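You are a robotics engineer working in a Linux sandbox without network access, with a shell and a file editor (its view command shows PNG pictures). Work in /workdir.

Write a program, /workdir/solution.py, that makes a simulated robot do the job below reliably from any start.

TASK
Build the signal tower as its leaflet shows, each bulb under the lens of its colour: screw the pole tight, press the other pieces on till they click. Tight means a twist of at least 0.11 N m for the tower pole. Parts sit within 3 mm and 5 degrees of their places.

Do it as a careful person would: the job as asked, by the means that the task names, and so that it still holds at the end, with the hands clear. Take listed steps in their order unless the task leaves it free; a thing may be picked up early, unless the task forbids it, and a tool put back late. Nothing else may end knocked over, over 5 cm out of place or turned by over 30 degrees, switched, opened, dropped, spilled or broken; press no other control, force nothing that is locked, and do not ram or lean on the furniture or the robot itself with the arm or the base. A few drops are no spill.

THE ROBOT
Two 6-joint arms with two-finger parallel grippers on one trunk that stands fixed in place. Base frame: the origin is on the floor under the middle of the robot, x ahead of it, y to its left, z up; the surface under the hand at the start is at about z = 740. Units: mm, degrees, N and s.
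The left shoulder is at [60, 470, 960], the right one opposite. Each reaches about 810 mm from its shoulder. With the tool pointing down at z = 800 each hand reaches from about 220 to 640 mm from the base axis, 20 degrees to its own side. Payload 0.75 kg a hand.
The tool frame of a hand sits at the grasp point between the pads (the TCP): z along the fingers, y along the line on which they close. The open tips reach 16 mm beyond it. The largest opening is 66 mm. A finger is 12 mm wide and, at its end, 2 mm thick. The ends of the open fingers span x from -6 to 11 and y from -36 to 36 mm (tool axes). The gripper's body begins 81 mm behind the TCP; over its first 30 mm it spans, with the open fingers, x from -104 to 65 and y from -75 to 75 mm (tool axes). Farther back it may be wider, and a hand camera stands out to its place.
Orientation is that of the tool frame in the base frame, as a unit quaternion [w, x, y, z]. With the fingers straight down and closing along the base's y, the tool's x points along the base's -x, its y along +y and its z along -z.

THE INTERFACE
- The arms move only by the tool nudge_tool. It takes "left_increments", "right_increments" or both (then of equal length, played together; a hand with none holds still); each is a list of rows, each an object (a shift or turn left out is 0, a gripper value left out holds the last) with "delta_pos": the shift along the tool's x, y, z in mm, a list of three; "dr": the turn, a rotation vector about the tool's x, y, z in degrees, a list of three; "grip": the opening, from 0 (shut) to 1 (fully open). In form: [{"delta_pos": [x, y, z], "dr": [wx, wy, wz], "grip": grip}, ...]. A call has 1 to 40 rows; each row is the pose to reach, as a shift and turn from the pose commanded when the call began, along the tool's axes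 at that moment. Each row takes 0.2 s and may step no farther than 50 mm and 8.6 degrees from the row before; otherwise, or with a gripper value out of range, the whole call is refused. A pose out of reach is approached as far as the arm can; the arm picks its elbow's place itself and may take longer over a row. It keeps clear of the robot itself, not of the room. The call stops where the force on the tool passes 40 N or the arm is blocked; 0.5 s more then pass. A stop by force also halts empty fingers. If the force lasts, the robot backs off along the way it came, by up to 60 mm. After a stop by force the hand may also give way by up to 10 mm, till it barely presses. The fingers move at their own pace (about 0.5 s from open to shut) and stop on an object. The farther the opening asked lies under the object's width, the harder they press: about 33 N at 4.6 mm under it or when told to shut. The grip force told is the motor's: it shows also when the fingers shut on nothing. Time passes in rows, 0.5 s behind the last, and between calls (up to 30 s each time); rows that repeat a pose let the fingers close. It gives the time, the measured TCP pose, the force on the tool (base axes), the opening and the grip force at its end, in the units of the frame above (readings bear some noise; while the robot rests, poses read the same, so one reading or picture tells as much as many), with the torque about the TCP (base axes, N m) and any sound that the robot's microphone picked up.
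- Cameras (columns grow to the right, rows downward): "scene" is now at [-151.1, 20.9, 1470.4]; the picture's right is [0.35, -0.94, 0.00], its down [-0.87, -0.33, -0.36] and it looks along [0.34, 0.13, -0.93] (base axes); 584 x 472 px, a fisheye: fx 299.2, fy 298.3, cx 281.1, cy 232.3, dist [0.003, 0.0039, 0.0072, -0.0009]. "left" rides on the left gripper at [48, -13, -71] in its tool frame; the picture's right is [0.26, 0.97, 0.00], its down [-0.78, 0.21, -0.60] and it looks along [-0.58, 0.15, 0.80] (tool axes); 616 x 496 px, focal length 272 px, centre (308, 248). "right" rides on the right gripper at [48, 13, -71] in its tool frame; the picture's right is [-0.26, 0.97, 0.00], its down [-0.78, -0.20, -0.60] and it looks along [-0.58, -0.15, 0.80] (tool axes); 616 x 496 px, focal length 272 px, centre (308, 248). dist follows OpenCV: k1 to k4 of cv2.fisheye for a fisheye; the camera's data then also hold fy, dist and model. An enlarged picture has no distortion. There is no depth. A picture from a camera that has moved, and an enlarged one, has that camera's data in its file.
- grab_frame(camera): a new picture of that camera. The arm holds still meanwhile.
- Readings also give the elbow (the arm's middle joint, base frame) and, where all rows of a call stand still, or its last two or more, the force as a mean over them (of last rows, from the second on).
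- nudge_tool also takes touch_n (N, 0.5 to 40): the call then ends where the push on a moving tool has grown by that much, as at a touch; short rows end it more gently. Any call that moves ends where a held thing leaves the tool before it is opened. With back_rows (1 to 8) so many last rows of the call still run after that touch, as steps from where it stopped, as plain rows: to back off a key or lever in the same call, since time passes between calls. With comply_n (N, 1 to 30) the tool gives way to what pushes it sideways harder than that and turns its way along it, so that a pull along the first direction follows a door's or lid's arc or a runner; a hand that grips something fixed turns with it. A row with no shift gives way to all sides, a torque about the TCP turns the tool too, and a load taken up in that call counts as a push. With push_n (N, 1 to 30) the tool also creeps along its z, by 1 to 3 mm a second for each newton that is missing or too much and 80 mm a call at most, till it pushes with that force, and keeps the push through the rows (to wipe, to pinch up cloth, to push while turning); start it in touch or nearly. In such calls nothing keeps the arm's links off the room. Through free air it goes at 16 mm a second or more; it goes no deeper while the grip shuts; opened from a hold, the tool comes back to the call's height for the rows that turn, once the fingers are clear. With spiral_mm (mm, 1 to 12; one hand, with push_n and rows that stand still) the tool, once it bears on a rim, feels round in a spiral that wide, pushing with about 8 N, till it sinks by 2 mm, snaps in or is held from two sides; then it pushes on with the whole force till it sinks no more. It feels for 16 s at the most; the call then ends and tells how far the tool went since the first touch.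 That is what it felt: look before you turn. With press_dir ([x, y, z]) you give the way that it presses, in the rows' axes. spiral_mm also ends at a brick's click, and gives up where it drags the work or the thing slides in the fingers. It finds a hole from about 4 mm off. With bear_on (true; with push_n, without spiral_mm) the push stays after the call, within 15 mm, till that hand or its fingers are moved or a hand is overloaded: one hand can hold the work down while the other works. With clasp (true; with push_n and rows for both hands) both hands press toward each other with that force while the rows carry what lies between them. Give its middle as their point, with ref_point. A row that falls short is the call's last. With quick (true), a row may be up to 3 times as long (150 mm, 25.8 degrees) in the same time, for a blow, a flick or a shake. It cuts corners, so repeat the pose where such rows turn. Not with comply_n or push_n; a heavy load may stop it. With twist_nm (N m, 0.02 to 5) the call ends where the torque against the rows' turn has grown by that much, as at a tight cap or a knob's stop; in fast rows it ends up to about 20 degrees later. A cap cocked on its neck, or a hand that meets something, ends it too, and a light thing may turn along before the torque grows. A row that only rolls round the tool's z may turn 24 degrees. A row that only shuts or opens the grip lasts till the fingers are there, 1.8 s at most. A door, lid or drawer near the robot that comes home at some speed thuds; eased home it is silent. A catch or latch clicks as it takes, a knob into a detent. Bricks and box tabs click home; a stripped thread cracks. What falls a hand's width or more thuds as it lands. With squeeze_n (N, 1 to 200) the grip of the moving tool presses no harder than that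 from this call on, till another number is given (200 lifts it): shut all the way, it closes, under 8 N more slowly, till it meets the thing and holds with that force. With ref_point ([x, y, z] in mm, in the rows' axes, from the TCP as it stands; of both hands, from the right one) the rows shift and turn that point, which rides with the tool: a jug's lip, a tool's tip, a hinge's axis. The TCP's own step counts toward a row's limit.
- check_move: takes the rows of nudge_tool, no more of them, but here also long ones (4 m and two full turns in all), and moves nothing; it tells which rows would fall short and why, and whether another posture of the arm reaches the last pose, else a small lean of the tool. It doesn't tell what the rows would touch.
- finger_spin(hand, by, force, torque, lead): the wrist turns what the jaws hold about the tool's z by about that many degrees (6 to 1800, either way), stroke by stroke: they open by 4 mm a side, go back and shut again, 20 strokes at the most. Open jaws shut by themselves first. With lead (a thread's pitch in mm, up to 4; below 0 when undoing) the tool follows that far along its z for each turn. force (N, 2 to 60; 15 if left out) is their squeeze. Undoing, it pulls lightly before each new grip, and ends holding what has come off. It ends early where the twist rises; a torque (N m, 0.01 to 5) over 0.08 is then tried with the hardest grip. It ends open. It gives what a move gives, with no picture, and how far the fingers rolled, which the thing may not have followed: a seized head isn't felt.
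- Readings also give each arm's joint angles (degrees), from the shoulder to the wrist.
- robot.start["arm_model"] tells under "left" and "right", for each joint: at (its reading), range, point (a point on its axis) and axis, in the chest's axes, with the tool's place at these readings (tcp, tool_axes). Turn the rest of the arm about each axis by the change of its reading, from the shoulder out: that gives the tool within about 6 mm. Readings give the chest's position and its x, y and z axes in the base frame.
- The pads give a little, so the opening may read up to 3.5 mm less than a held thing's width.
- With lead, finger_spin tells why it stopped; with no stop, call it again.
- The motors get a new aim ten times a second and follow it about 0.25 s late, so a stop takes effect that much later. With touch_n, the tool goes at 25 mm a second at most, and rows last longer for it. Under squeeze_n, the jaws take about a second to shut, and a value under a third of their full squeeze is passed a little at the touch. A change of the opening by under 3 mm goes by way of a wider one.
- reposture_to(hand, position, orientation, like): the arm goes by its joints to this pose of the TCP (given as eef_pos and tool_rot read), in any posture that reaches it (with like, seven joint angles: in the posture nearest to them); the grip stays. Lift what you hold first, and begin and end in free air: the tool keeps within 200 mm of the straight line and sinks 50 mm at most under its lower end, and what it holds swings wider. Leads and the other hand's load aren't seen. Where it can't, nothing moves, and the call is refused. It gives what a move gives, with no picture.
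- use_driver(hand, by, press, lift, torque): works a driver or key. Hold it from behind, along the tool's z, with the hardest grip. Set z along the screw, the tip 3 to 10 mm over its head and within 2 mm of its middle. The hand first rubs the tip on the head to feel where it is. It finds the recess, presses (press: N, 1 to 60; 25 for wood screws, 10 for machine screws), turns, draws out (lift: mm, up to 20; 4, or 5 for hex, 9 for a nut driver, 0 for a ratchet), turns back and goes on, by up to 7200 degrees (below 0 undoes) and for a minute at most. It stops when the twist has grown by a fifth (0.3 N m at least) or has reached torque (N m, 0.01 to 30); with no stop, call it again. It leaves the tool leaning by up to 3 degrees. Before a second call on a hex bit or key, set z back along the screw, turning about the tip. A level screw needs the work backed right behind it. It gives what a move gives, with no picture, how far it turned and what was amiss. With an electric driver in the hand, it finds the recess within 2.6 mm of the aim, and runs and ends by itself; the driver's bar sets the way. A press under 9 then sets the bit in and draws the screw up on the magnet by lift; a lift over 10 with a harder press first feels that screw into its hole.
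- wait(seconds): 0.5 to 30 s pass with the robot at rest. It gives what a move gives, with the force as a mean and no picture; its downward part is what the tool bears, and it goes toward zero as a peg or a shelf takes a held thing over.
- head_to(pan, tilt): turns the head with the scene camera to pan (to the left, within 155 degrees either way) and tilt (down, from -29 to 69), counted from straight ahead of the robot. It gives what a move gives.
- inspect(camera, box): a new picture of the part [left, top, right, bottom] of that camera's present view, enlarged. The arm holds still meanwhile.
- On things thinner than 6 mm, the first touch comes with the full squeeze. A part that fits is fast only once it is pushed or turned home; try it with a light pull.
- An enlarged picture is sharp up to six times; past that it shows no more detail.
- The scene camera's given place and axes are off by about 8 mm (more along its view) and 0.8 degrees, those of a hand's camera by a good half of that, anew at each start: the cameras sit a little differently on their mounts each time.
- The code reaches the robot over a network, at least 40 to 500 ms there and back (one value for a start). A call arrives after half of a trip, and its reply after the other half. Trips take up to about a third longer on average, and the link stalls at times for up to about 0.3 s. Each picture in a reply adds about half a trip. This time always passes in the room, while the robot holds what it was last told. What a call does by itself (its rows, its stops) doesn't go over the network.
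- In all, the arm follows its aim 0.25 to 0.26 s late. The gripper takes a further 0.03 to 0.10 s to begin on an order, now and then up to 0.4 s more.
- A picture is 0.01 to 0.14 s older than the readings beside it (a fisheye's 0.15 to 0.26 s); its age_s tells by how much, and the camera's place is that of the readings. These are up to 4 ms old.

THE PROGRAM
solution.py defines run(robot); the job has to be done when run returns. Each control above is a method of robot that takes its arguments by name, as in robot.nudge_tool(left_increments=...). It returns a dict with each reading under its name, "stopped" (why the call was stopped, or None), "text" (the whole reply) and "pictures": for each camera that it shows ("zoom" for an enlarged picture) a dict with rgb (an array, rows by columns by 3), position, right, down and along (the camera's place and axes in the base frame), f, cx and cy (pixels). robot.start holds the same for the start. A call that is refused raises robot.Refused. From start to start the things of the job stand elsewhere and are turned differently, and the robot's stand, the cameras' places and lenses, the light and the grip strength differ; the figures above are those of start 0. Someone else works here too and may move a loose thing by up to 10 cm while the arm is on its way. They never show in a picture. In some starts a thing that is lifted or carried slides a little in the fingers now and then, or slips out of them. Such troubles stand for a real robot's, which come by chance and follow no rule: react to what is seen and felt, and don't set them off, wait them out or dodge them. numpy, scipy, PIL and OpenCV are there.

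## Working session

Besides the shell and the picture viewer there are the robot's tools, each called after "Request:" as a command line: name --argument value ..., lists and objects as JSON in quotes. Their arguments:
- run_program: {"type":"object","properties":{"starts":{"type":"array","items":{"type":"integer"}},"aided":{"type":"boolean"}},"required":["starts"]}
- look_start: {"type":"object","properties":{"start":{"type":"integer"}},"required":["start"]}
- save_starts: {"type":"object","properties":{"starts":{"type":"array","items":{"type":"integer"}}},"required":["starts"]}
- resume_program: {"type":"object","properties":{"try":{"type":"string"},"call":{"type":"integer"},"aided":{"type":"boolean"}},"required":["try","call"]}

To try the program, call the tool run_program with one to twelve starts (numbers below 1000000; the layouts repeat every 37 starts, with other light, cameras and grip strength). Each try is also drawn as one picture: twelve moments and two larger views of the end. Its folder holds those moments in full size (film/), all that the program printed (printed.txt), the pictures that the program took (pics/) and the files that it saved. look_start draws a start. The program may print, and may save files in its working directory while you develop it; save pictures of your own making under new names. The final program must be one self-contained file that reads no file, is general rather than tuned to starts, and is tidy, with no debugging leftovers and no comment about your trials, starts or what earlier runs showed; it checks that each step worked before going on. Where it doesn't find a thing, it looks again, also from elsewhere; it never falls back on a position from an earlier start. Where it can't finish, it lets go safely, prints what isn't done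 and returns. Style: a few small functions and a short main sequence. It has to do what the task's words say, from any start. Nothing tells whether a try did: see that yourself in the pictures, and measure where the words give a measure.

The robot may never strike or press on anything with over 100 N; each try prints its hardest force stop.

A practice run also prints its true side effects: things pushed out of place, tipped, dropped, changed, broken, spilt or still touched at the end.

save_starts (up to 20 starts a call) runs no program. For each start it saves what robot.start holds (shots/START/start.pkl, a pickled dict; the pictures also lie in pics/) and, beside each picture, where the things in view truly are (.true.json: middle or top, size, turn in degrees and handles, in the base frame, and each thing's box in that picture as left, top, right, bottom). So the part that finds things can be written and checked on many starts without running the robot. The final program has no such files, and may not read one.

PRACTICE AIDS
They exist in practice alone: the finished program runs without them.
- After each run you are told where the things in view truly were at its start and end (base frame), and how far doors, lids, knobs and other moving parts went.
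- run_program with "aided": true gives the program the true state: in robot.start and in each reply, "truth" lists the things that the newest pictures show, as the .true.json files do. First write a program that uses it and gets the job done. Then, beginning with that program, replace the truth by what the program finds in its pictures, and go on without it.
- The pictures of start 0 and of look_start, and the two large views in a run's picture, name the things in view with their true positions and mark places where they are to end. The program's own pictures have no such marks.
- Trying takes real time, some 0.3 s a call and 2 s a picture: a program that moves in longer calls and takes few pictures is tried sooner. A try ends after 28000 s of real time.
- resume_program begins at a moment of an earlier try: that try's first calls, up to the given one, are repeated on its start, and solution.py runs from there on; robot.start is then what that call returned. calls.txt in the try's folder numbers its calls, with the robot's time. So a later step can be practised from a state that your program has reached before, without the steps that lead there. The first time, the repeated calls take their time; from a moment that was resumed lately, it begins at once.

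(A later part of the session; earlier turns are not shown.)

```bash
cd /workdir && ls dev dev/src && wc -l dev/src/*.py && cat dev/build.sh && cat dev/src/a_head.py dev/src/f_hand.py
```

```text
dev:
act0.py
act1.py
base.py
build.sh
bundle.py
bundle2.py
c1.py
c2.py
c3.py
col.py
det.py
drop_exp.py
e1.py
e2.py
e3.py
e4.py
e5.py
e6.py
e7.py
e8.py
fric.py
hov.py
lib0.py
load.py
m0.py
mont.py
obs.pkl
plansim.py
res.py
rest_data.py
src
src_026
src_027
src_029
summ.py
survey_exp.py
t1.py
tags.py
tail.py
vis0.py
x1.py
x2.py
x3.py

dev/src:
a_head.py
b_shapes.py
c_arm.py
d_view.py
e_find.py
f_hand.py
g_plan.py
h_bench.py
i_skills.py
j_site.py
k_mount.py
z_main.py
   71 dev/src/a_head.py
  127 dev/src/b_shapes.py
   76 dev/src/c_arm.py
  141 dev/src/d_view.py
  113 dev/src/e_find.py
  187 dev/src/f_hand.py
  123 dev/src/g_plan.py
  110 dev/src/h_bench.py
  216 dev/src/i_skills.py
   80 dev/src/j_site.py
  236 dev/src/k_mount.py
   68 dev/src/z_main.py
 1548 total
#!/bin/bash
cd /workdir; cat dev/src/*.py > solution.py
[ "$1" = final ] || cat dev/tail.py >> solution.py
python -m py_compile solution.py && wc -l solution.py; python -m pyflakes solution.py 2>/dev/null | head
"""Builds the signal tower of the leaflet with both arms.

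The head camera finds the parts. The hand cameras then fit each part's outline to the picture, since the
arms' own readings are some millimetres and degrees off. Units: mm, degrees, N; poses are (position, axes).
"""
import re
from collections import defaultdict, namedtuple
from contextlib import suppress
from functools import cache
from itertools import product

import cv2
import numpy as np
from scipy.spatial import ConvexHull
from scipy.spatial.transform import Rotation

UP = np.array([0.0, 0.0, 1.0])
TABLE_Z = 740.0


class Trouble(Exception):
    """A step did not work."""


# ---------------------------------------------------------------- geometry

def unit(v):
    return v / np.maximum(np.linalg.norm(v, axis=-1, keepdims=True), 1e-9)


def distance(a, b):
    return np.linalg.norm(np.subtract(a, b), axis=-1)


def turn(vector):
    return Rotation.from_rotvec(vector, degrees=True).as_matrix()


def turn_vector(axes):
    return Rotation.from_matrix(axes).as_rotvec(degrees=True)


def align(a, b):
    """The smallest rotation that takes direction a to direction b."""
    normal = np.cross(a, b)
    return turn(unit(normal) * np.degrees(np.arctan2(np.linalg.norm(normal), a @ b)))


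def angle_between(a, b):
    return np.degrees(np.arccos(np.clip(a @ b, -1, 1)))


def same_tilt(direction, other):
    """The direction, raised or lowered till it is as steep as the other one."""
    return np.hypot(*other[:2]) * unit(direction * [1, 1, 0]) + other[2] * UP


def on_table(point):
    return np.array([point[0], point[1], TABLE_Z])


def leaning(heading, lean):
    """The rotation that swings the lower end of something upright by lean toward the heading."""
    return turn(heading * UP) @ turn([0, -lean, 0])


def tool_axes(heading, lean):
    """The fingers point down and close across the heading."""
    return leaning(heading, lean) @ np.diag([-1.0, 1.0, -1.0])


# ---------------------------------------------------------------- one arm with its gripper and camera

OPEN_WIDTH = 66.0
FIRM = 60  # more than the grip can give; under any such limit the jaws shut slowly and don't jolt things
PAD = np.array([2.0, 0.0, 4.0])  # the middle of the pads, in tool axes
TIP_NEAR, TIP_FAR = np.array([9.75, 0.35, 16.6]), np.array([-0.2, 0, 15.6])  # a finger's corners, y from its pad
BACK_NEAR, BACK_FAR = np.array([15.4, 16, -15]), np.array([-17, 4.65, -30])
FINGER = [np.array([TIP_NEAR, TIP_FAR, (9.75, 2, 16), (0, 2, 16), (20, 29, -41), (20, 5.8, -41), (-28, 7.7, -60),
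                    (-28, 30, -60), (20, 7.7, -60)]),
          np.array([(x, y, z) for y in (6, 36) for x, z in ((20, -41), (29, -44), (32, -52), (30, -62), (0, -62))])]


def both_fingers(points, width):
    return [(points + [0, width / 2, 0]) * [1, side, 1] for side in (1, -1)]


def finger_cover(pose, width):
    hulls = [ConvexHull(pose[0] + corners @ pose[1].T).equations
             for piece in FINGER for corners in both_fingers(piece, width)]

    def cover(points, eye):
        hidden = np.zeros(len(points), bool)
        for planes in hulls:
            rate = (points - eye) @ planes[:, :3].T
            crossing = (0.6 - planes[:, :3] @ eye - planes[:, 3]) / np.where(np.abs(rate) < 1e-9, 1e-9, rate)
            hidden |= np.where(rate < 0, crossing, 0).max(1) < np.where(rate >= 0, crossing, 1).min(1).clip(max=1)
        return hidden
    return cover


def camera_by_fingers(picture, told, width):
    """The hand camera's true place and axes in the tool frame, from the fingers' edges in its picture."""
    view = View(picture, told)
    lines = [(a + np.linspace(0.12, 0.9, count)[:, None] * (b - a), unit(b - a))
             for a, b, count in ((TIP_NEAR, BACK_NEAR, 24), (TIP_NEAR, TIP_FAR, 8), (TIP_FAR, BACK_FAR, 30))]
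    points = np.vstack(both_fingers(np.vstack([line for line, _ in lines]), width))
    tangents = np.vstack(both_fingers(np.vstack([np.tile(way, (len(line), 1)) for line, way in lines]), 0))
    shifts = np.mgrid[-12:12.1:1.5, -12:12.1:1.5, -12:12.1:1.5].reshape(3, -1).T
    grey, normals = cv2.GaussianBlur(view.rgb.mean(2), (0, 0), 3), view.normals(points, tangents)
    one, other = (sample(grey, view.pixels(points - shifts[:, None]) + gap * normals) for gap in (4, -4))
    view.eye = view.eye + shifts[np.minimum(np.abs(one - other), 60).mean(1).argmax()]
    turned = np.zeros(3)
    for reach in (6, 4, 3, 2, 1.5, 1, 1):
        move, spin, _ = view.pose_step(points, tangents, view.eye, reach, np.repeat([1e-3, 1], 3), np.r_[0, 0, 0, -turned])
        view.eye, view.axes, turned = view.eye - move, turn(-spin) @ view.axes, turned + spin
    return view.eye, view.axes


class Hand:
    """read: the pose that the motors give; aim: the one last commanded; error: the turn from read to true axes."""

    def __init__(self, robot, side):
        self.robot, self.side, self.lens = robot, side, robot.start['pictures'][side]
        self.shoulder = np.add(robot.start['chest position'], robot.start['arm_model'][side]['point'][1])
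        self.sounds = []  # a snap for each joint heard to click home, a pop for each that came apart
        self.take(robot.start)
        self.aim, self.error = self.read, np.eye(3)
        eye, axes = camera_of(self.lens)
        self.told_mount = (eye - self.read[0]) @ self.read[1], self.read[1].T @ axes
        self.mount = camera_by_fingers(self.lens, self.told_mount, self.width)
        self.load = self.grasped = None  # the part in the fingers; its base and axis in the tool frame
        self.sighting = None  # the tower's base and the error, as this hand last saw them there
        self.misses = []  # the axes of the grasps that have just failed

    def take(self, reply):
        w, x, y, z = reply[self.side + '_tool_rot']
        self.read = np.array(reply[self.side + '_eef_pos']), Rotation.from_quat([x, y, z, w]).as_matrix()
        self.width = reply[self.side + '_width']
        heard = ' '.join(line for line in reply['text'].splitlines() if line.startswith('heard'))
        self.sounds += re.findall('snap|pop', heard)

    @property
    def snaps(self):
        return self.sounds.count('snap')

    @property
    def pose(self):
        return self.read[0], self.error @ self.read[1]

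    @property
    def camera(self):
        position, axes = self.pose
        return position + axes @ self.mount[0], axes @ self.mount[1]

    @property
    def held(self):
        """Base and axis of the part in the fingers."""
        position, axes = self.pose
        return position + axes @ self.grasped[0], axes @ self.grasped[1]

    def note_held(self, base, axis):
        position, axes = self.pose
        self.grasped = (base - position) @ axes, axis @ axes

    def heading(self, point):
        return np.degrees(np.arctan2(*(point - self.shoulder)[1::-1]))

    def radial(self, point):
        return distance(point[..., :2], self.shoulder[:2])

    def send(self, poses, grip=None, may_stop=False, **options):
        """Commands the poses as rows, and gives why it stopped early, if it may."""
        for first in range(0, len(poses), 40):
            (origin, frame), batch = self.aim, poses[first:first + 40]
            rows = [{'delta_pos': ((position - origin) @ frame).tolist(), 'dr': turn_vector(frame.T @ axes).tolist(),
                     **({} if grip is None else {'grip': grip})} for position, axes in batch]
            reply = self.robot.nudge_tool(**{self.side + '_increments': rows}, **options)
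            self.take(reply)
            self.aim = self.read if reply['stopped'] or 'out of reach' in reply['text'] else batch[-1]
            if reply['stopped'] and not may_stop:
                raise Trouble(f'the {self.side} arm was stopped: {reply["stopped"]}')
            if reply['stopped']:
                return reply['stopped']

    def play(self, poses, **options):
        """Goes through the poses, with more between them where they lie too far apart."""
        return self.send([pose for a, b in zip([self.aim] + poses, poses) for pose in straight(a, b, 45, 8.2)], **options)

    def roll(self, angle, step, **options):
        count = int(np.ceil(abs(angle) / step))
        return self.send([rolled(self.aim, angle * (k + 1) / count) for k in range(count)], **options)

    def glide(self, pose):
        """Goes straight from where the tool is, with each joint's command ahead of it by what friction takes."""
        path = np.array([joints_for(self.shoulder, *step, REACH).clip(LOWEST, HIGHEST)
                         for step in [self.read] + straight(self.read, pose, 12)])
        commands = path - SAG + FRICTION * np.tanh(np.gradient(path, axis=0) / 0.15)
        self.play([linkage(self.shoulder, joints)[2] for joints in commands], may_stop=True)

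    def rise(self, height):
        self.glide(raised(self.read, height))

    def grip(self, opening, **options):
        self.send([self.aim] * 3, grip=opening, **options)

    def settle(self, pose, tolerance=0.8, run_in=True):
        """Brings the soft arm to a true pose. The run-in, a small swing from above, makes its joints lag alike each time."""
        goal = joints_for(self.shoulder, pose[0], self.error.T @ pose[1])
        for _ in range(3):
            gain = np.interp(distance(pose[0], self.read[0]), (1, 5), (0.6, 1))
            command = joints_for(self.shoulder, *self.aim) + gain * (goal - joints_for(self.shoulder, *self.read))
            shares = (1, 1, 0.6, 0.3, 0.1, 0, 0) if run_in else (0, 0)
            path = [linkage(self.shoulder, command - share * RUN_IN)[2] for share in shares]
            self.play(straight(self.aim, path[0], 25 if run_in else 6, 5) + path[1:])
            if self.read[0][2] - self.aim[0][2] > 30:
                raise Trouble(f'the {self.side} hand meets something on its way down')
            miss = pose[0] - self.read[0]
            if np.linalg.norm(miss * [1, 1, 0.3]) < tolerance or (self.load and miss[2] > 3):
                return  # a load that has sunk lower may have caught on what is under it

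    def press(self, pose, force, **options):
        """Goes slowly to the command that lies this force beyond the pose."""
        shift, spin = yielding(self.shoulder, self.read, force)
        target = pose[0] + shift, turn(spin) @ pose[1]
        return self.play(straight(self.aim, target, 4, 1) + [target], **options)

    def let_go(self):
        """Takes the pressure off and opens."""
        self.load = None
        self.play(straight(self.aim, self.read, 12, 2), may_stop=True)
        for _ in range(3):
            if self.width < OPEN_WIDTH - 3:
                self.grip(1, may_stop=True)

    def look(self, *bodies):
        """An enlarged view of upright cylinders, each given as (base, radius, height)."""
        angles = np.arange(8) * np.pi / 4
        circle = np.column_stack([np.cos(angles), np.sin(angles), 0 * angles])
        points = np.vstack([base + radius * circle + z * UP for base, radius, height in bodies for z in (0, height)])
        local = (points - self.camera[0]) @ self.camera[1]
        pixels = [self.lens['cx'], self.lens['cy']] + self.lens['f'] * local[:, :2] / np.maximum(local[:, 2:], 10)
        size = np.array(self.lens['rgb'].shape[1::-1])
        low, high = pixels.min(0).clip(0, size - 60), pixels.max(0).clip(60, size)
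        box = np.r_[np.minimum(low, high - 60), high].round().astype(int).tolist()
        picture = self.robot.inspect(camera=self.side, box=box)['pictures']['zoom']
        eye, axes = camera_of(picture)  # the arm creeps, and the picture tells where it has got to
        axes = axes @ self.told_mount[1].T
        self.read = eye - axes @ self.told_mount[0], axes
        return View(picture, self.camera, [finger_cover(self.pose, self.width)])

    def level_by(self, fit, axis=UP):
        """Corrects the error by something that truly has this axis, and gives where its base is then."""
        correction = align(fit.axis, axis)
        self.error = correction @ self.error
        return self.read[0] + correction @ (fit.base - self.read[0])
```

```bash
cd /workdir && cat dev/src/k_mount.py dev/src/z_main.py
```

```text
# ---------------------------------------------------------------- putting a part on the tower

POLE_THREAD = 7.0  # how far the pole goes down on its thread


def sight_tower(bench, hand, lean, spread):
    """Finds the tower with the empty hand's camera, from above and a little in front."""
    tower, base = bench.tower, bench.place_of(PARTS[0])
    if hand.sighting:
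        hand.error = hand.sighting[1]
    position = base + (tower.shape.height + 45) * UP - (35 + lean) * unit((base - hand.shoulder) * [1, 1, 0])
    bench.only(hand)
    travel(hand, (position, tool_axes(hand.heading(base), min(lean, 24))), bench.posts(), grip=1)
    base = sight(hand, tower, base, spread)[0]
    hand.sighting, bench.watcher, bench.places['foot'] = (base, hand.error), hand, on_table(base)


def sight_with_tower(hand, part, spread):
    """Fits the part between the fingers and the tower under it in one picture. Gives the tower's base."""
    tower, base = tower_shape(PARTS.index(part)), hand.sighting[0]
    low = tower.height - 70 if tower.height > 140 else 0
    view = sight_held(hand, part, (base + (low - spread / 2) * UP, (28 if low else FOOT.radius) + spread, tower.height - low))
    fit = locate(view, tower, base, UP, spread, 1.0)
    if fit.score < GOOD_FIT:
        raise Trouble(f'the tower is not seen under the {part.name}')
    base = hand.level_by(fit)
    hand.sighting = base, hand.error
    return base


def line_up(hand, axes, snaps):
    """Steers the load till it is seen on the tower's axis, just over where the two meet, unless it is on already."""
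    part = hand.load
    for spread, gap in [(14, 12), (5, 3)] + [(3, 3)] * 4:
        entry = sight_with_tower(hand, part, spread) + (part.seat + part.entry + gap) * UP
        miss = entry - hand.held[0]
        caught = hand.snaps > snaps or (miss[2] > gap + 1.5 and np.linalg.norm(miss[:2]) < 3)
        if caught or (np.linalg.norm(miss * [1, 1, 0.3]) < 0.9 and angle_between(hand.held[1], UP) < 1.3):
            break
        hand.settle(carrying(hand, entry, axes), 0.8 if gap < 5 else 2)


def press_home(hand, snaps):
    """Presses the load down, harder by steps, and tells whether it went home. Pole and collar only slip on."""
    part, seat = hand.load, hand.sighting[0][2] + hand.load.seat + POLE_THREAD * (hand.load.shape is POLE)
    seated = raised(hand.aim, seat - hand.held[0][2])
    for force in (0, 3, 7, 12, 18, 24)[:5 if part.shape is BULB else 6]:
        stopped = hand.snaps == snaps and hand.press(seated, force, may_stop=True)
        gap = hand.held[0][2] - seat
        if hand.snaps > snaps or (part.shape in (POLE, COLLAR) and gap < 2.5):
            return True
        if stopped or (force >= 12 and gap > min(part.entry - 2.5, 6)):
            break
    hand.press(seated, 0, may_stop=True)
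    return hand.snaps > snaps


def seat_load(hand, axes):
    """Lines the load up and presses it home; where it doesn't go, it is lifted and lined up anew."""
    snaps = hand.snaps
    for _ in range(4):
        line_up(hand, axes, snaps)
        if press_home(hand, snaps):
            return hand.let_go()
        hand.rise(25)
    raise Trouble(f'the {hand.load.name} does not go on')


def press_fast(hand, most):
    """Grips the part between the open fingers lightly and presses it down ever harder, till it clicks or slides."""
    snaps = hand.snaps
    hand.grip(0, squeeze_n=10)
    rest = hand.read
    for force in range(3, most + 1, 3):
        if hand.snaps == snaps and rest[0][2] - hand.read[0][2] < 4:
            hand.press(rest, force, may_stop=True)
    hand.let_go()


def put_on(bench, hand, lean):
    """Carries the load over the tower and seats it. A pop after its click may be its own, so it is pressed again."""
    part, (base, hand.error), heard = hand.load, hand.sighting, len(hand.sounds)
    axes = tool_axes(hand.heading(base), lean)
    travel(hand, carrying(hand, base + (part.seat + safe_gap(part)) * UP, axes), bench.posts(part.name))
    seat_load(hand, axes)
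    for _ in range(3):
        if hand.sounds[heard:][-1:] == ['pop']:
            heard = len(hand.sounds)
            press_fast(hand, 12)


def mount(bench, part):
    bench.site = bench.place_of(PARTS[0])
    plan = mounting_plan(bench, part, bench.place_of(part))
    if plan.cost > EASY and relay_plan(bench, part)[0] < plan.cost - 4:
        move_aside(bench, part)
        plan = mounting_plan(bench, part, bench.place_of(part))
    if plan.cost > 60:
        raise Trouble(f'no hand can bring the {part.name} to the tower')
    if bench.watcher is not plan.hand:
        sight_tower(bench, plan.hand, plan.lean, 30)
    pick(bench, plan.hand, part, plan.axes)
    put_on(bench, plan.hand, plan.lean)
    bench.built += 1
    plan.hand.rise(60)


# ---------------------------------------------------------------- screwing the pole tight and centring the collar

STROKE = -150, 120  # the wrist's roll from and to
TIGHT = 0.14  # N m: the 0.11 asked for and some to spare
CENTRED = 1.7


def seat_miss(hand, part, height=0.0):
    """How far the part is seen off its place on the tower, by the hand that is open round or over it."""
    hand.note_held(hand.sighting[0] + (part.seat + height) * UP, UP)
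    base = sight_with_tower(hand, part, 8)
    return hand.held[0] - base - part.seat * UP


def reach_round(hand, part, gaps, height=0.0):
    """Lowers the open fingers by steps round a part of the tower, and gives how far it is seen off its place."""
    for gap in gaps:
        base = hand.sighting[0]
        pose = grasp_pose(part, base + (part.seat + height) * UP, tool_axes(hand.heading(base), 0))
        hand.settle(raised(pose, gap), np.interp(gap, (0, 10, 35), (0.8, 1.5, 2)))
        miss = seat_miss(hand, part, height)
        height = miss[2]
    return miss


def roll_of(hand):
    return joints_for(hand.shoulder, *hand.aim)[5]


def roll_lag(hand):
    return roll_of(hand) - joints_for(hand.shoulder, *hand.read)[5]


def firm_up(hand, level):
    """Turns on slowly, pressing the foot ever harder on the table. The soft roll joint's lag tells the twist."""
    lags = []
    for force in (8, 13, 18):
        hand.press(rolled(level, roll_of(hand)), force)
        hand.roll(10, 3)
        lags.append(roll_lag(hand))
    hand.press(rolled(level, roll_of(hand)), 0)
    hand.grip(1)
    hand.roll(8, 3)
    idle = roll_lag(hand)
    hand.aim = rolled(hand.aim, FRICTION[5] - idle)  # a stop leaves the command a little off the pose that is read
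    return STIFFNESS[5] * np.radians(max(lags) - idle)


def screw_tight(bench):
    """Turns the pole down stroke by stroke, till it stands on the hexagon and takes a firm twist."""
    pole, hand = PARTS[2], bench.nearest_hand(bench.place_of(PARTS[0]))
    sight_tower(bench, hand, 0, 20)
    height = reach_round(hand, pole, (35, 10, 0), POLE_THREAD / 2)[2]
    rest = rolled(hand.aim, -roll_of(hand))
    for stroke in range(12):
        level = raised(rest, -min(stroke, height))
        hand.roll(STROKE[0] - roll_of(hand), 23)
        hand.grip(0, squeeze_n=FIRM)
        hand.press(rolled(level, STROKE[0]), 10)
        if hand.roll(STROKE[1] - STROKE[0], 15, twist_nm=0.14, may_stop=True) or stroke > height:
            twist = firm_up(hand, level)
            hand.roll(-roll_of(hand), 23)
            if twist > TIGHT and seat_miss(hand, pole)[2] < 1.5:
                return hand.rise(60)
        else:
            hand.press(rolled(level, roll_of(hand)), 0)
            hand.grip(0.65)
    raise Trouble('the pole does not come tight')


def centre_collar(bench):
    """The collar has play, and screwing shakes it. It is lifted and set down anew till it is seen centred."""
    collar, hand = PARTS[1], bench.nearest_hand(bench.place_of(PARTS[0]))
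    sight_tower(bench, hand, 0, 20)
    miss = reach_round(hand, collar, (65, 35))
    for limit in np.linspace(CENTRED, 2.5, 5):
        if np.linalg.norm(miss) < limit:
            return hand.rise(100)
        reach_round(hand, collar, (10, 0))
        hand.grip(0, squeeze_n=FIRM)
        hand.load = collar
        try:
            hand.rise(20)
            seat_load(hand, tool_axes(hand.heading(hand.sighting[0]), 0))
        finally:
            hand.let_go()
        miss = seat_miss(hand, collar)
    raise Trouble('the collar is not centred')


# ---------------------------------------------------------------- pressing a joint home again

SIDE_LEAN, SIDE_START = 78, 85


def side_pose(part, base, axes):
    return base + (part.seat + min(18, part.shape.height / 2)) * UP - axes @ PAD, axes


def side_plan(bench, part):
    """The hand and the axes that best reach a part of the finished tower from the side."""
    base, posts = bench.place_of(PARTS[0]), bench.posts('foot')

    def cost(plan):
        pose = side_pose(part, base, plan[1])
        path = [pose] + [raised(drawn_back(pose, SIDE_START), height) for height in (0, 100)]
        bend, wrist = joints_for(plan[0].shoulder, *pose)[4], drawn_back(path[1], WRIST_TO_TCP)[0]
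        return sum(strain(plan[0], step) for step in path) + max(0, 30 - clearance(plan[0], path, posts)) \
            + 0.05 * abs(bend - 70) + 0.02 * max(0, 230 - wrist[0]) \
            + 4 * sum(np.allclose(plan[1], other, atol=0.3) for other in plan[0].misses)

    return min(((hand, tool_axes(hand.heading(base) + offset, SIDE_LEAN))
                for hand in bench.hands for offset in range(-120, 121, 10)), key=cost)


def press_from_side(bench, part):
    """Grips a part of the tower lightly from the side and presses it down."""
    (hand, axes), base = side_plan(bench, part), bench.place_of(PARTS[0])
    bench.only(hand)
    hand.misses.append(axes)
    travel(hand, drawn_back(side_pose(part, base, axes), SIDE_START), bench.posts(), grip=1)
    for spread, gap, tolerance in ((40, 55, 3), (10, 35, 2), (6, 18, 2), (5, 0, 1.5), (4, 0, 1)):
        base = sight(hand, bench.tower, base, spread)[0]
        hand.settle(drawn_back(side_pose(part, base, axes), gap), tolerance, run_in=False)
    press_fast(hand, 15)
    hand.glide(drawn_back(hand.read, SIDE_START))
    hand.misses.clear()


# ---------------------------------------------------------------- the job

def take_stock(bench):
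    """Finds everything, and learns from a hand's look at the foot how far the head camera is off."""
    bench.survey()
    foot = bench.place_of(PARTS[0])
    sight_tower(bench, bench.nearest_hand(foot), 24, 45)
    bench.shift_by(np.clip(bench.places['foot'] - foot, -20, 20))


def empty_hands(bench):
    """Stands what a hand carries on the table, lets go of anything else and draws back."""
    for hand in bench.hands:
        if hand.load and hand.width > 5:
            hand.rise(50)
            with suppress(Trouble, bench.robot.Refused):
                put_back(bench, hand)
        hand.let_go()
        hand.glide(drawn_back(hand.read, 50))


def recover(bench):
    """Looks at everything anew, and stands up what has fallen."""
    bench.watcher = None
    bench.survey()
    for part in bench.loose:
        if part.name in bench.suspects & bench.places.keys():
            stand_up(bench, part)


def attempt(bench, step, *arguments):
    """Does a step. After a trouble it empties the hands, recovers and tries again."""
    for tries in range(6):
        try:
            if tries:
                recover(bench)
            return step(bench, *arguments)
        except (Trouble, bench.robot.Refused) as trouble:
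            print(f'Trouble: {trouble}.')
            empty_hands(bench)
    raise Trouble(f'{step.__name__} failed')


def make_fast(bench):
    """Pressing on top can pop a joint below, mostly the housing's. Those are pressed home again."""
    housing, upper = PARTS[3], [part for part in PARTS[4:] if part.shape is not BULB]
    for part in [housing, housing, *upper, housing]:
        if bench.open_joints > 0:
            attempt(bench, press_from_side, part)
    if bench.open_joints > 0:
        raise Trouble('a joint of the tower is not fast')


def run(robot):
    bench = Bench(robot)
    try:
        for step in (take_stock, place_foot, clear_site):
            attempt(bench, step)
        for part in PARTS[1:]:
            attempt(bench, mount, part)
            for step in (screw_tight, centre_collar) if part.shape is POLE else ():
                attempt(bench, step)
        make_fast(bench)
        print('The signal tower is built.')
    except Trouble as trouble:
        print(f'Not done: {trouble}. Not mounted: {", ".join(part.name for part in bench.loose) or "nothing"}.')
    with suppress(Trouble):
        bench.park()
```

```bash
cd /workdir && cat dev/src/b_shapes.py dev/src/c_arm.py dev/src/d_view.py
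```

```text
# ---------------------------------------------------------------- the parts

RAY_STEPS = np.geomspace(0.7, 330, 60, dtype=np.float32)


class Shape:
    """A body of revolution: its straight walls, the circles that show as edges, and its radius by height."""

    def __init__(self, profile, rings, bore=0.0):
        profile = np.array(profile, float)
        self.walls = [(*a, *b) for a, b in zip(profile, profile[1:]) if b[1] - a[1] > 1.5]
        self.rings, self.bore, self.height = list(rings), bore, profile[-1, 1]
        self.radii = np.interp(np.arange(0.05, self.height, 0.1), profile[:, 1], profile[:, 0])

    @property
    def radius(self):
        return self.radii.max()

    def resting(self, spot, axis):
        """Where its base is when it rests on the table with this axis, its middle over the spot."""
        height = (self.radii * np.hypot(*axis[:2]) - np.arange(len(self.radii)) / 10 * axis[2]).max()
        return spot + height * UP - self.height / 2 * axis * [1, 1, 0]

    def bulk(self, base, axis):
        """The upright cylinder round it: its base, radius and height."""
        sine, cosine = np.hypot(*axis[:2]), abs(axis[2])
        height = self.height * cosine + 2 * self.radius * sine
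        return base + self.height / 2 * axis - height / 2 * UP, np.hypot(self.radius, self.height / 2 * sine), height

    def plus(self, other, seat, edges=True):
        """This shape with another one set on its axis, the seat above its base."""
        both = Shape([(0, 0), (0, max(self.height, seat + other.height))], self.rings)
        both.walls = list(self.walls)
        for radii, start in ((self.radii, 0), (other.radii, round(seat * 10))):
            both.radii[start:start + len(radii)] = np.maximum(both.radii[start:start + len(radii)], radii)
        if edges:
            both.walls += [(r0, z0 + seat, r1, z1 + seat) for r0, z0, r1, z1 in other.walls]
            both.rings += [(r, z + seat) for r, z in other.rings]
        return both

    def hides(self, base, axis, points, eye):
        """Which points the body hides from the eye."""
        start, way = np.float32(points - base), np.float32(unit(eye - points))
        z = (start @ np.float32(axis))[:, None] + (way @ np.float32(axis))[:, None] * RAY_STEPS
        square = (start ** 2).sum(1)[:, None] + (2 * (start * way).sum(1)[:, None] + RAY_STEPS) * RAY_STEPS - z ** 2
        outer = self.radii.take((z * 10).astype(int), mode='clip') - 0.12
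        return ((z > 0.1) & (z < self.height - 0.1) & (square < outer ** 2) & (square > 1.02 * self.bore ** 2 - 1)).any(1)

    def cover(self, base, axis=UP):
        return lambda points, eye: self.hides(base, axis, points, eye)

    def outline(self, base, axis, eye, spacing=1.2):
        """Points on the edges that the eye sees, and the edges' directions there."""
        near, side = across(axis, eye - base)
        eye_z, eye_r = (eye - base) @ axis, (eye - base) @ near
        points, tangents = [], []
        for r, z in self.rings:
            t = np.linspace(0, 2 * np.pi, max(8, int(2 * np.pi * r / spacing)), endpoint=False)[:, None]
            points.append(base + z * axis + r * (np.cos(t) * near + np.sin(t) * side))
            tangents.append(np.cos(t) * side - np.sin(t) * near)
        for r0, z0, r1, z1 in self.walls:
            c = (r0 + (r1 - r0) / (z1 - z0) * (eye_z - z0)) / eye_r
            count = max(1, int((z1 - z0) / spacing))
            for sign in (1, -1) if abs(c) < 1 else ():
                out = c * near + sign * np.sqrt(1 - c * c) * side
                run = (z1 - z0) * axis + (r1 - r0) * out
                points.append(base + z0 * axis + r0 * out + (np.arange(count)[:, None] + 0.5) / count * run)
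                tangents.append(np.tile(unit(run), (count, 1)))
        points, tangents = np.vstack(points), np.vstack(tangents)
        seen = ~self.hides(base, axis, points, eye)
        return points[seen], tangents[seen]


def across(axis, toward):
    """Two directions square to the axis, the first as near to the given one as can be."""
    near = unit(toward - np.multiply.outer(toward @ axis, axis))
    return near, np.cross(axis, near)


SPIGOT = Shape([(21, 0), (21, 4.8), (19.7, 6)], [(21, 4.8), (19.7, 6)])
PIN = Shape([(4, 0), (4, 8), (3, 9)], [(4, 0), (3, 9)])
STUD = Shape([(6, 0), (6, 11), (5, 12)], [(5, 12)])
HEXAGON = Shape([(14, 0), (14, 10)], [])
FOOT = Shape([(50, 0), (50, 13), (49, 14)], [(50, 0), (49.4, 13.7)]).plus(HEXAGON, 14, False).plus(STUD, 24)
COLLAR = Shape([(28, 0), (28, 11), (24, 15)], [(28, 0), (28, 11), (24, 15), (16.5, 15)], bore=16.5)
POLE = Shape([(12.5, 0), (12.5, 63.5), (12, 64)], [(12.5, 0), (12.3, 63.7), (6.35, 64)])
HOUSING = Shape([(17, 0), (25, 8), (25, 36)], [(12.8, 0), (17, 0), (25, 8), (25, 36)]).plus(SPIGOT, 36).plus(PIN, 42)
BULB = Shape([(9, 0), (9, 10), (8.5, 10.5), (8.5, 21), (7.5, 25), (0, 28)], [(9, 0), (8.8, 10.2), (7.5, 25)])
LENS = Shape([(25, 0), (25, 40)], [(21.4, 0), (25, 0), (25, 37), (25, 40)]).plus(SPIGOT, 40).plus(PIN, 46)
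BUZZER = Shape([(25, 0), (25, 26)], [(25, z) for z in (0, 11, 21, 26)] + [(21.4, 0), (21, 26)]).plus(SPIGOT, 26)
COVER = Shape([(25, 0), (25, 12), (15, 14.7), (0, 16)], [(21.4, 0), (25, 0), (25, 12)])

# seat: height of its base in the finished tower; entry: how far above the seat it first meets the part below;
# hold: height on it where the pads grip; width: across the pads; paint: its colours, each at a radius and height
Part = namedtuple('Part', 'name shape seat entry hold width paint')


def tier(colour, seat):
    return [Part(f'{colour} bulb', BULB, seat + 6, 9, 19, 17, [(colour, 8, 17), (colour, 4, 26)]),
            Part(f'{colour} lens', LENS, seat, 6, 27, 50, [(colour, 24, 15), (colour, 24, 30), ('matt', 14, 46)])]


PARTS = [Part('foot', FOOT, 0, 0, 30, 27, [('matt', 44, 14), ('matt', 34, 14)]),
         Part('collar', COLLAR, 14, 10, 15, 56, [('light', 20, 15), ('light', 25, 14)]),
         Part('pole', POLE, 24, 12, 40, 25, [('light', 9.5, 64), ('matt', 2, 63), ('mirror', 11, 35)]),
         Part('housing', HOUSING, 74, 14, 24, 50, [('gloss', 24, 12), ('gloss', 24, 30), ('matt', 14, 42)]),
         *tier('green', 110), *tier('amber', 150), *tier('red', 190),
         Part('buzzer', BUZZER, 230, 6, 19, 50, [('light', 24, 25), ('light', 24, 6), ('matt', 14, 32)]),
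         Part('cover', COVER, 256, 6, 14, 50, [('gloss', 24, 6), ('matt', 20, 13), ('matt', 6, 15)])]


def rest_axes(shape):
    """The ways in which a part comes to rest: upright, on its side, and on its top or on the pin there."""
    tilts = (90, 152) if shape in (HOUSING, LENS) else (90,)
    return [UP] + [leaning(heading, tilt) @ UP for tilt, heading in product(tilts, range(0, 360, 15))] \
        + [-UP] * (shape in (COLLAR, BUZZER, COVER))


@cache
def tower_shape(count):
    """The tower with its first parts in place. The collar has play, so its edges don't count."""
    tower = FOOT
    for part in PARTS[1:count]:
        tower = tower.plus(part.shape, part.seat, edges=part.shape is not COLLAR)
    return tower


# ---------------------------------------------------------------- arm kinematics

UPPER_ARM, FOREARM, WRIST_TO_TCP, REACH = 305.8, 300.0, 199.7, 588.0
JOINT_AXES = np.array([[0, 0, 1], [0, 1, 0], [0, 1, 0], [1, 0, 0], [0, 1, 0], [1, 0, 0]], float)
LINKS = [0, UPPER_ARM, FOREARM, 0, WRIST_TO_TCP, 0]
STIFFNESS = np.array([43, 265, 227, 78, 37, 10.4])  # N m per radian
FRICTION = np.array([0.25, 1.2, 0.55, 0.3, 0.35, 0.3])  # how far a joint trails its command
SAG = np.array([0, 0.4, 0, 0, 0, 0])  # how far its load bends it
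RUN_IN = np.array([0.3, 2.6, 1.8, 0.5, -1.2, 0])  # a swing as in going down, wider than the friction's slack
LOWEST = np.array([-100, -150, 10, -110, 13, -165])  # the wrist bends one way only, clear of its singularity
HIGHEST = np.array([100, -11, 160, 110, 118, 165])
FLANGE = turn([0, 90, 0])


def joints_for(shoulder, position, axes, reach=UPPER_ARM + FOREARM - 0.1):
    """Joint angles for a pose; where it is too far, for the nearest pose on the way to it."""
    wrist = position - WRIST_TO_TCP * axes[:, 2] - shoulder
    span = np.clip(np.linalg.norm(wrist), 100, reach)
    pan, rise = np.degrees([np.arctan2(wrist[1], wrist[0]), np.arcsin(unit(wrist)[2])])
    upper, fore = (np.degrees(np.arccos((a * a + span * span - b * b) / (2 * a * span)))
                   for a, b in ((UPPER_ARM, FOREARM), (FOREARM, UPPER_ARM)))
    rest = (turn(pan * UP) @ turn([0, fore - rise, 0])).T @ axes @ FLANGE.T
    wrist_angles = np.arctan2(rest[1, 0], -rest[2, 0]), np.arccos(rest[0, 0]), np.arctan2(rest[0, 1], rest[0, 2])
    return np.r_[pan, -rise - upper, upper + fore, np.degrees(wrist_angles)]


def linkage(shoulder, joints):
    """The places and axes of the six joints, and the tool's pose."""
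    position, frame, places, axes = shoulder, np.eye(3), [], []
    for rotation, axis, length in zip(turn(JOINT_AXES * joints[:, None]), JOINT_AXES, LINKS):
        places.append(position)
        axes.append(frame @ axis)
        frame = frame @ rotation
        position = position + length * frame[:, 0]
    return np.array(places), np.array(axes), (position, frame @ FLANGE)


def straight(start, end, step=35.0, turn_step=7.0):
    """Poses along a straight line, without the first."""
    spin = turn_vector(end[1] @ start[1].T)
    count = int(max(1, np.ceil(distance(end[0], start[0]) / step), np.ceil(np.linalg.norm(spin) / turn_step)))
    return [(start[0] + t * (end[0] - start[0]), turn(t * spin) @ start[1]) for t in np.arange(1, count + 1) / count]


def raised(pose, height):
    return pose[0] + height * UP, pose[1]


def drawn_back(pose, length):
    return pose[0] - length * pose[1][:, 2], pose[1]


def rolled(pose, angle):
    return pose[0], pose[1] @ turn([0, 0, angle])


def reachable(shoulder, pose):
    """The pose, or the nearest one that the arm can take."""
    return linkage(shoulder, joints_for(shoulder, *pose, REACH).clip(LOWEST, HIGHEST))[2]


def swing(shoulder, start, end):
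    """Poses on the way that turns all joints evenly, which stays in reach and off the wrist's singularity."""
    first, last = joints_for(shoulder, *start), joints_for(shoulder, *end)
    count = 1 + int(np.abs(last - first).max() / 7)
    return [linkage(shoulder, joints)[2] for joints in np.linspace(first, last, count + 1)[1:]]


def yielding(shoulder, pose, force):
    """The shift and turn of the command that make the soft joints press the tool down with this force, and only down."""
    places, axes, (tip, _) = linkage(shoulder, joints_for(shoulder, *pose))
    levers = np.cross(axes, tip - places)
    bends = levers @ (-force * UP) / 1000 / STIFFNESS
    return bends @ levers, np.degrees(bends @ axes)


# ---------------------------------------------------------------- fitting outlines to pictures

Fit = namedtuple('Fit', 'base axis score')
GOOD_FIT, SURE_FIT = 0.33, 0.48


class View:
    """A picture with its camera's place. covers are tests that tell which points something nearer hides."""

    def __init__(self, picture, camera=None, covers=()):
        self.eye, self.axes = camera or camera_of(picture)
        self.f, self.centre, self.covers = picture['f'], np.array([picture['cx'], picture['cy']]), list(covers)
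        self.rgb = cv2.GaussianBlur(picture['rgb'].astype(np.float32), (0, 0), 0.9)
        level = 8 * np.sqrt(cv2.GaussianBlur(self.rgb.mean(2), (0, 0), 3) / 100 + 0.1)[..., None]
        self.slopes = cv2.Sobel(self.rgb, -1, 1, 0) / level, cv2.Sobel(self.rgb, -1, 0, 1) / level
        self.maps = {}

    def pixels(self, points):
        local = (points - self.eye) @ self.axes
        return self.centre + self.f * local[..., :2] / np.maximum(local[..., 2:], 1.0)

    def scale(self, point):
        """Pixels to a millimetre at this point."""
        return self.f / max((point - self.eye) @ self.axes[:, 2], 30)

    def frames(self, points):
        pixels = self.pixels(points)
        return np.all((pixels > 3) & (pixels < np.array(self.rgb.shape[1::-1]) - 4), axis=-1)

    def uncovered(self, points):
        return ~np.any([np.zeros(len(points), bool)] + [cover(points, self.eye) for cover in self.covers], axis=0)

    def normals(self, points, tangents):
        along = unit(self.pixels(points + tangents) - self.pixels(points - tangents))
        return along[:, ::-1] * [-1, 1]

    def edges(self, points, normals, reach):
        """How many pixels along its normal each point lies from the likeliest edge, and that edge's clearness."""
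        steps = np.arange(-np.ceil(2.5 * reach + 1), np.ceil(2.5 * reach + 1) + 0.1, 0.5)
        spots = self.pixels(points)[:, None] + normals[:, None] * steps[:, None]
        strength = contrast(*(sample(slope, spots) for slope in self.slopes), *normals.T[:, :, None, None])
        before, here, after = strength[:, :-2], strength[:, 1:-1], strength[:, 2:]
        clearness = np.where((here >= before) & (here > after), here / (here + 4), 0)
        best = np.arange(len(points)), np.argmax(clearness * np.exp(-0.5 * (steps[1:-1] / reach) ** 2), axis=1)
        peak = (before - after)[best] / np.minimum((before - 2 * here + after)[best], -1e-6)
        return steps[1:-1][best[1]] + 0.25 * peak.clip(-1, 1), clearness[best]

    def pose_step(self, points, tangents, pivot, reach, stiffness, pull):
        """The shift and the turn about the pivot that bring the points onto edges, held back by a prior."""
        normals = self.normals(points, tangents)
        offsets, clearness = self.edges(points, normals, reach)
        moves = [*np.eye(3)[:, None], *(np.radians(np.cross(axis, points - pivot)) for axis in np.eye(3))]
        jacobian = np.column_stack([((self.pixels(points + 0.01 * move) - self.pixels(points)) * normals).sum(1) * 100
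                                    for move in moves])
        step = np.zeros(6)
        for _ in range(4):
            weights = 0.15 * clearness / (1 + ((offsets - jacobian @ step) / (0.7 * reach)) ** 2) ** 2 / reach ** 2
            step = np.linalg.solve(jacobian.T @ (jacobian * weights[:, None]) + np.diag(stiffness),
                                   jacobian.T @ (weights * offsets) + stiffness * pull)
        return step[:3], step[3:], np.sum(clearness * np.exp(-0.5 * (offsets / reach) ** 2))

    def edge_maps(self, cell):
        """Coarse maps of how edge-like each place is, for eight directions."""
        maps = self.maps.setdefault(cell, [])
        for angle in np.arange(len(maps), 8) * np.pi / 8:
            strength = contrast(*self.slopes, np.float32(np.cos(angle)), np.float32(np.sin(angle)))
            spread = cv2.dilate(strength / (strength + 4), np.ones((cell // 2 * 2 + 1,) * 2))
            maps.append(cv2.GaussianBlur(spread, (0, 0), 0.6 * cell)[::cell, ::cell])
        return np.array(maps)


def camera_of(picture):
    axes = np.column_stack([picture['right'], picture['down'], picture['along']])
    return np.array(picture['position'], float), Rotation.from_matrix(axes).as_matrix()


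def sample(image, spots):
    return cv2.remap(image, spots.astype(np.float32), None, cv2.INTER_LINEAR, borderMode=cv2.BORDER_REPLICATE)


def contrast(slope_x, slope_y, normal_x, normal_y):
    """How much more the colour changes along the normal than across it."""
    return np.maximum(np.linalg.norm(slope_x * normal_x + slope_y * normal_y, axis=2)
                      - np.linalg.norm(slope_y * normal_x - slope_x * normal_y, axis=2), 0)


def pivot_height(shape):
    return max(shape.height / 2, shape.height - 40)


def refine(view, shape, base, axis, shift=10.0, tilt=4.0, prior=None):
    """Fits a shape that is within about 2 mm. shift and tilt tell how far it may be from the prior pose."""
    height, (base0, axis0) = pivot_height(shape), prior or (base, axis)
    pivot, score = base + height * axis, 0.0
    for reach in (1.6, 1.2, 0.8, 0.6, 0.4, 0.25, 0.25):
        points, tangents = shape.outline(pivot - height * axis, axis, view.eye)
        seen = view.frames(points) & view.uncovered(points)
        if seen.sum() < 10:
            return Fit(base0, axis0, 0.0)
        pull = np.r_[base0 + height * axis0 - pivot, np.degrees(np.cross(axis, axis0))]
        move, spin, support = view.pose_step(points[seen], tangents[seen], pivot, max(1.0, reach * view.scale(pivot)),
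                                             np.repeat([shift, tilt], 3) ** -2.0, pull)
        pivot, axis, score = pivot + move, turn(spin) @ axis, support / max(seen.sum(), 0.3 * len(points))
    return Fit(pivot - height * axis, axis, score)


def locate(view, shape, base, axis, spread, tilt=3.0):
    """Searches the picture for a shape up to spread away from where it is expected, and fits it."""
    height = pivot_height(shape)
    pivot = base + height * axis
    cell = max(1, round(view.scale(pivot)))
    span = int(spread * view.scale(pivot) / cell) + 1
    maps = np.pad(view.edge_maps(cell), ((0, 0), (2 * span,) * 2, (2 * span,) * 2), constant_values=0.1)
    depths = 0.04 * distance(pivot, view.eye) * np.arange(-4, 5)
    near, side = across(axis, view.eye - base)
    rings = int(np.ceil(tilt / 3))
    tilts = [turn(0.8 * tilt * ring / rings * (np.cos(a) * near + np.sin(a) * side)) @ axis
             for ring in range(1, rings + 1) for a in np.arange(6 * ring) * np.pi / 3 / ring]
    guesses = []
    for lean in [axis] + (tilts if shape.height * np.radians(tilt) > 3.5 else []):
        for depth in depths[np.abs(depths) < 0.7 * spread + 2]:
            middle = pivot + depth * unit(pivot - view.eye)
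            points, tangents = shape.outline(middle - height * lean, lean, view.eye, 2.0)
            seen = view.uncovered(points)
            directions = np.round(np.arctan2(*view.normals(points, tangents).T[::-1]) * 8 / np.pi).astype(int) % 8
            corners = np.round(view.pixels(points) / cell).astype(int) + span
            total, size = np.zeros((2 * span + 1,) * 2, np.float32), 2 * span + 1
            for (u, v), direction in zip(corners[seen], directions[seen]):
                if 0 <= u <= maps.shape[2] - size and 0 <= v <= maps.shape[1] - size:
                    total += maps[direction, v:v + size, u:u + size] - 0.1
            for v, u in np.argwhere(total == cv2.dilate(total, np.ones((5, 5)))):
                moved = middle + view.axes[:, :2] @ [u - span, v - span] * cell / view.scale(middle)
                guesses.append((total[v, u] / max(seen.sum(), 1), moved, lean))
    starts = []
    for _, middle, lean in sorted(guesses, key=lambda guess: -guess[0]):
        if len(starts) < 5 and all(distance(middle, other) > 3 for other, _ in starts):
            starts.append((middle, lean))
    return max((refine(view, shape, middle - height * lean, lean, 10.0, tilt, (middle - height * axis, axis))
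                for middle, lean in starts), key=lambda fit: fit.score)
```

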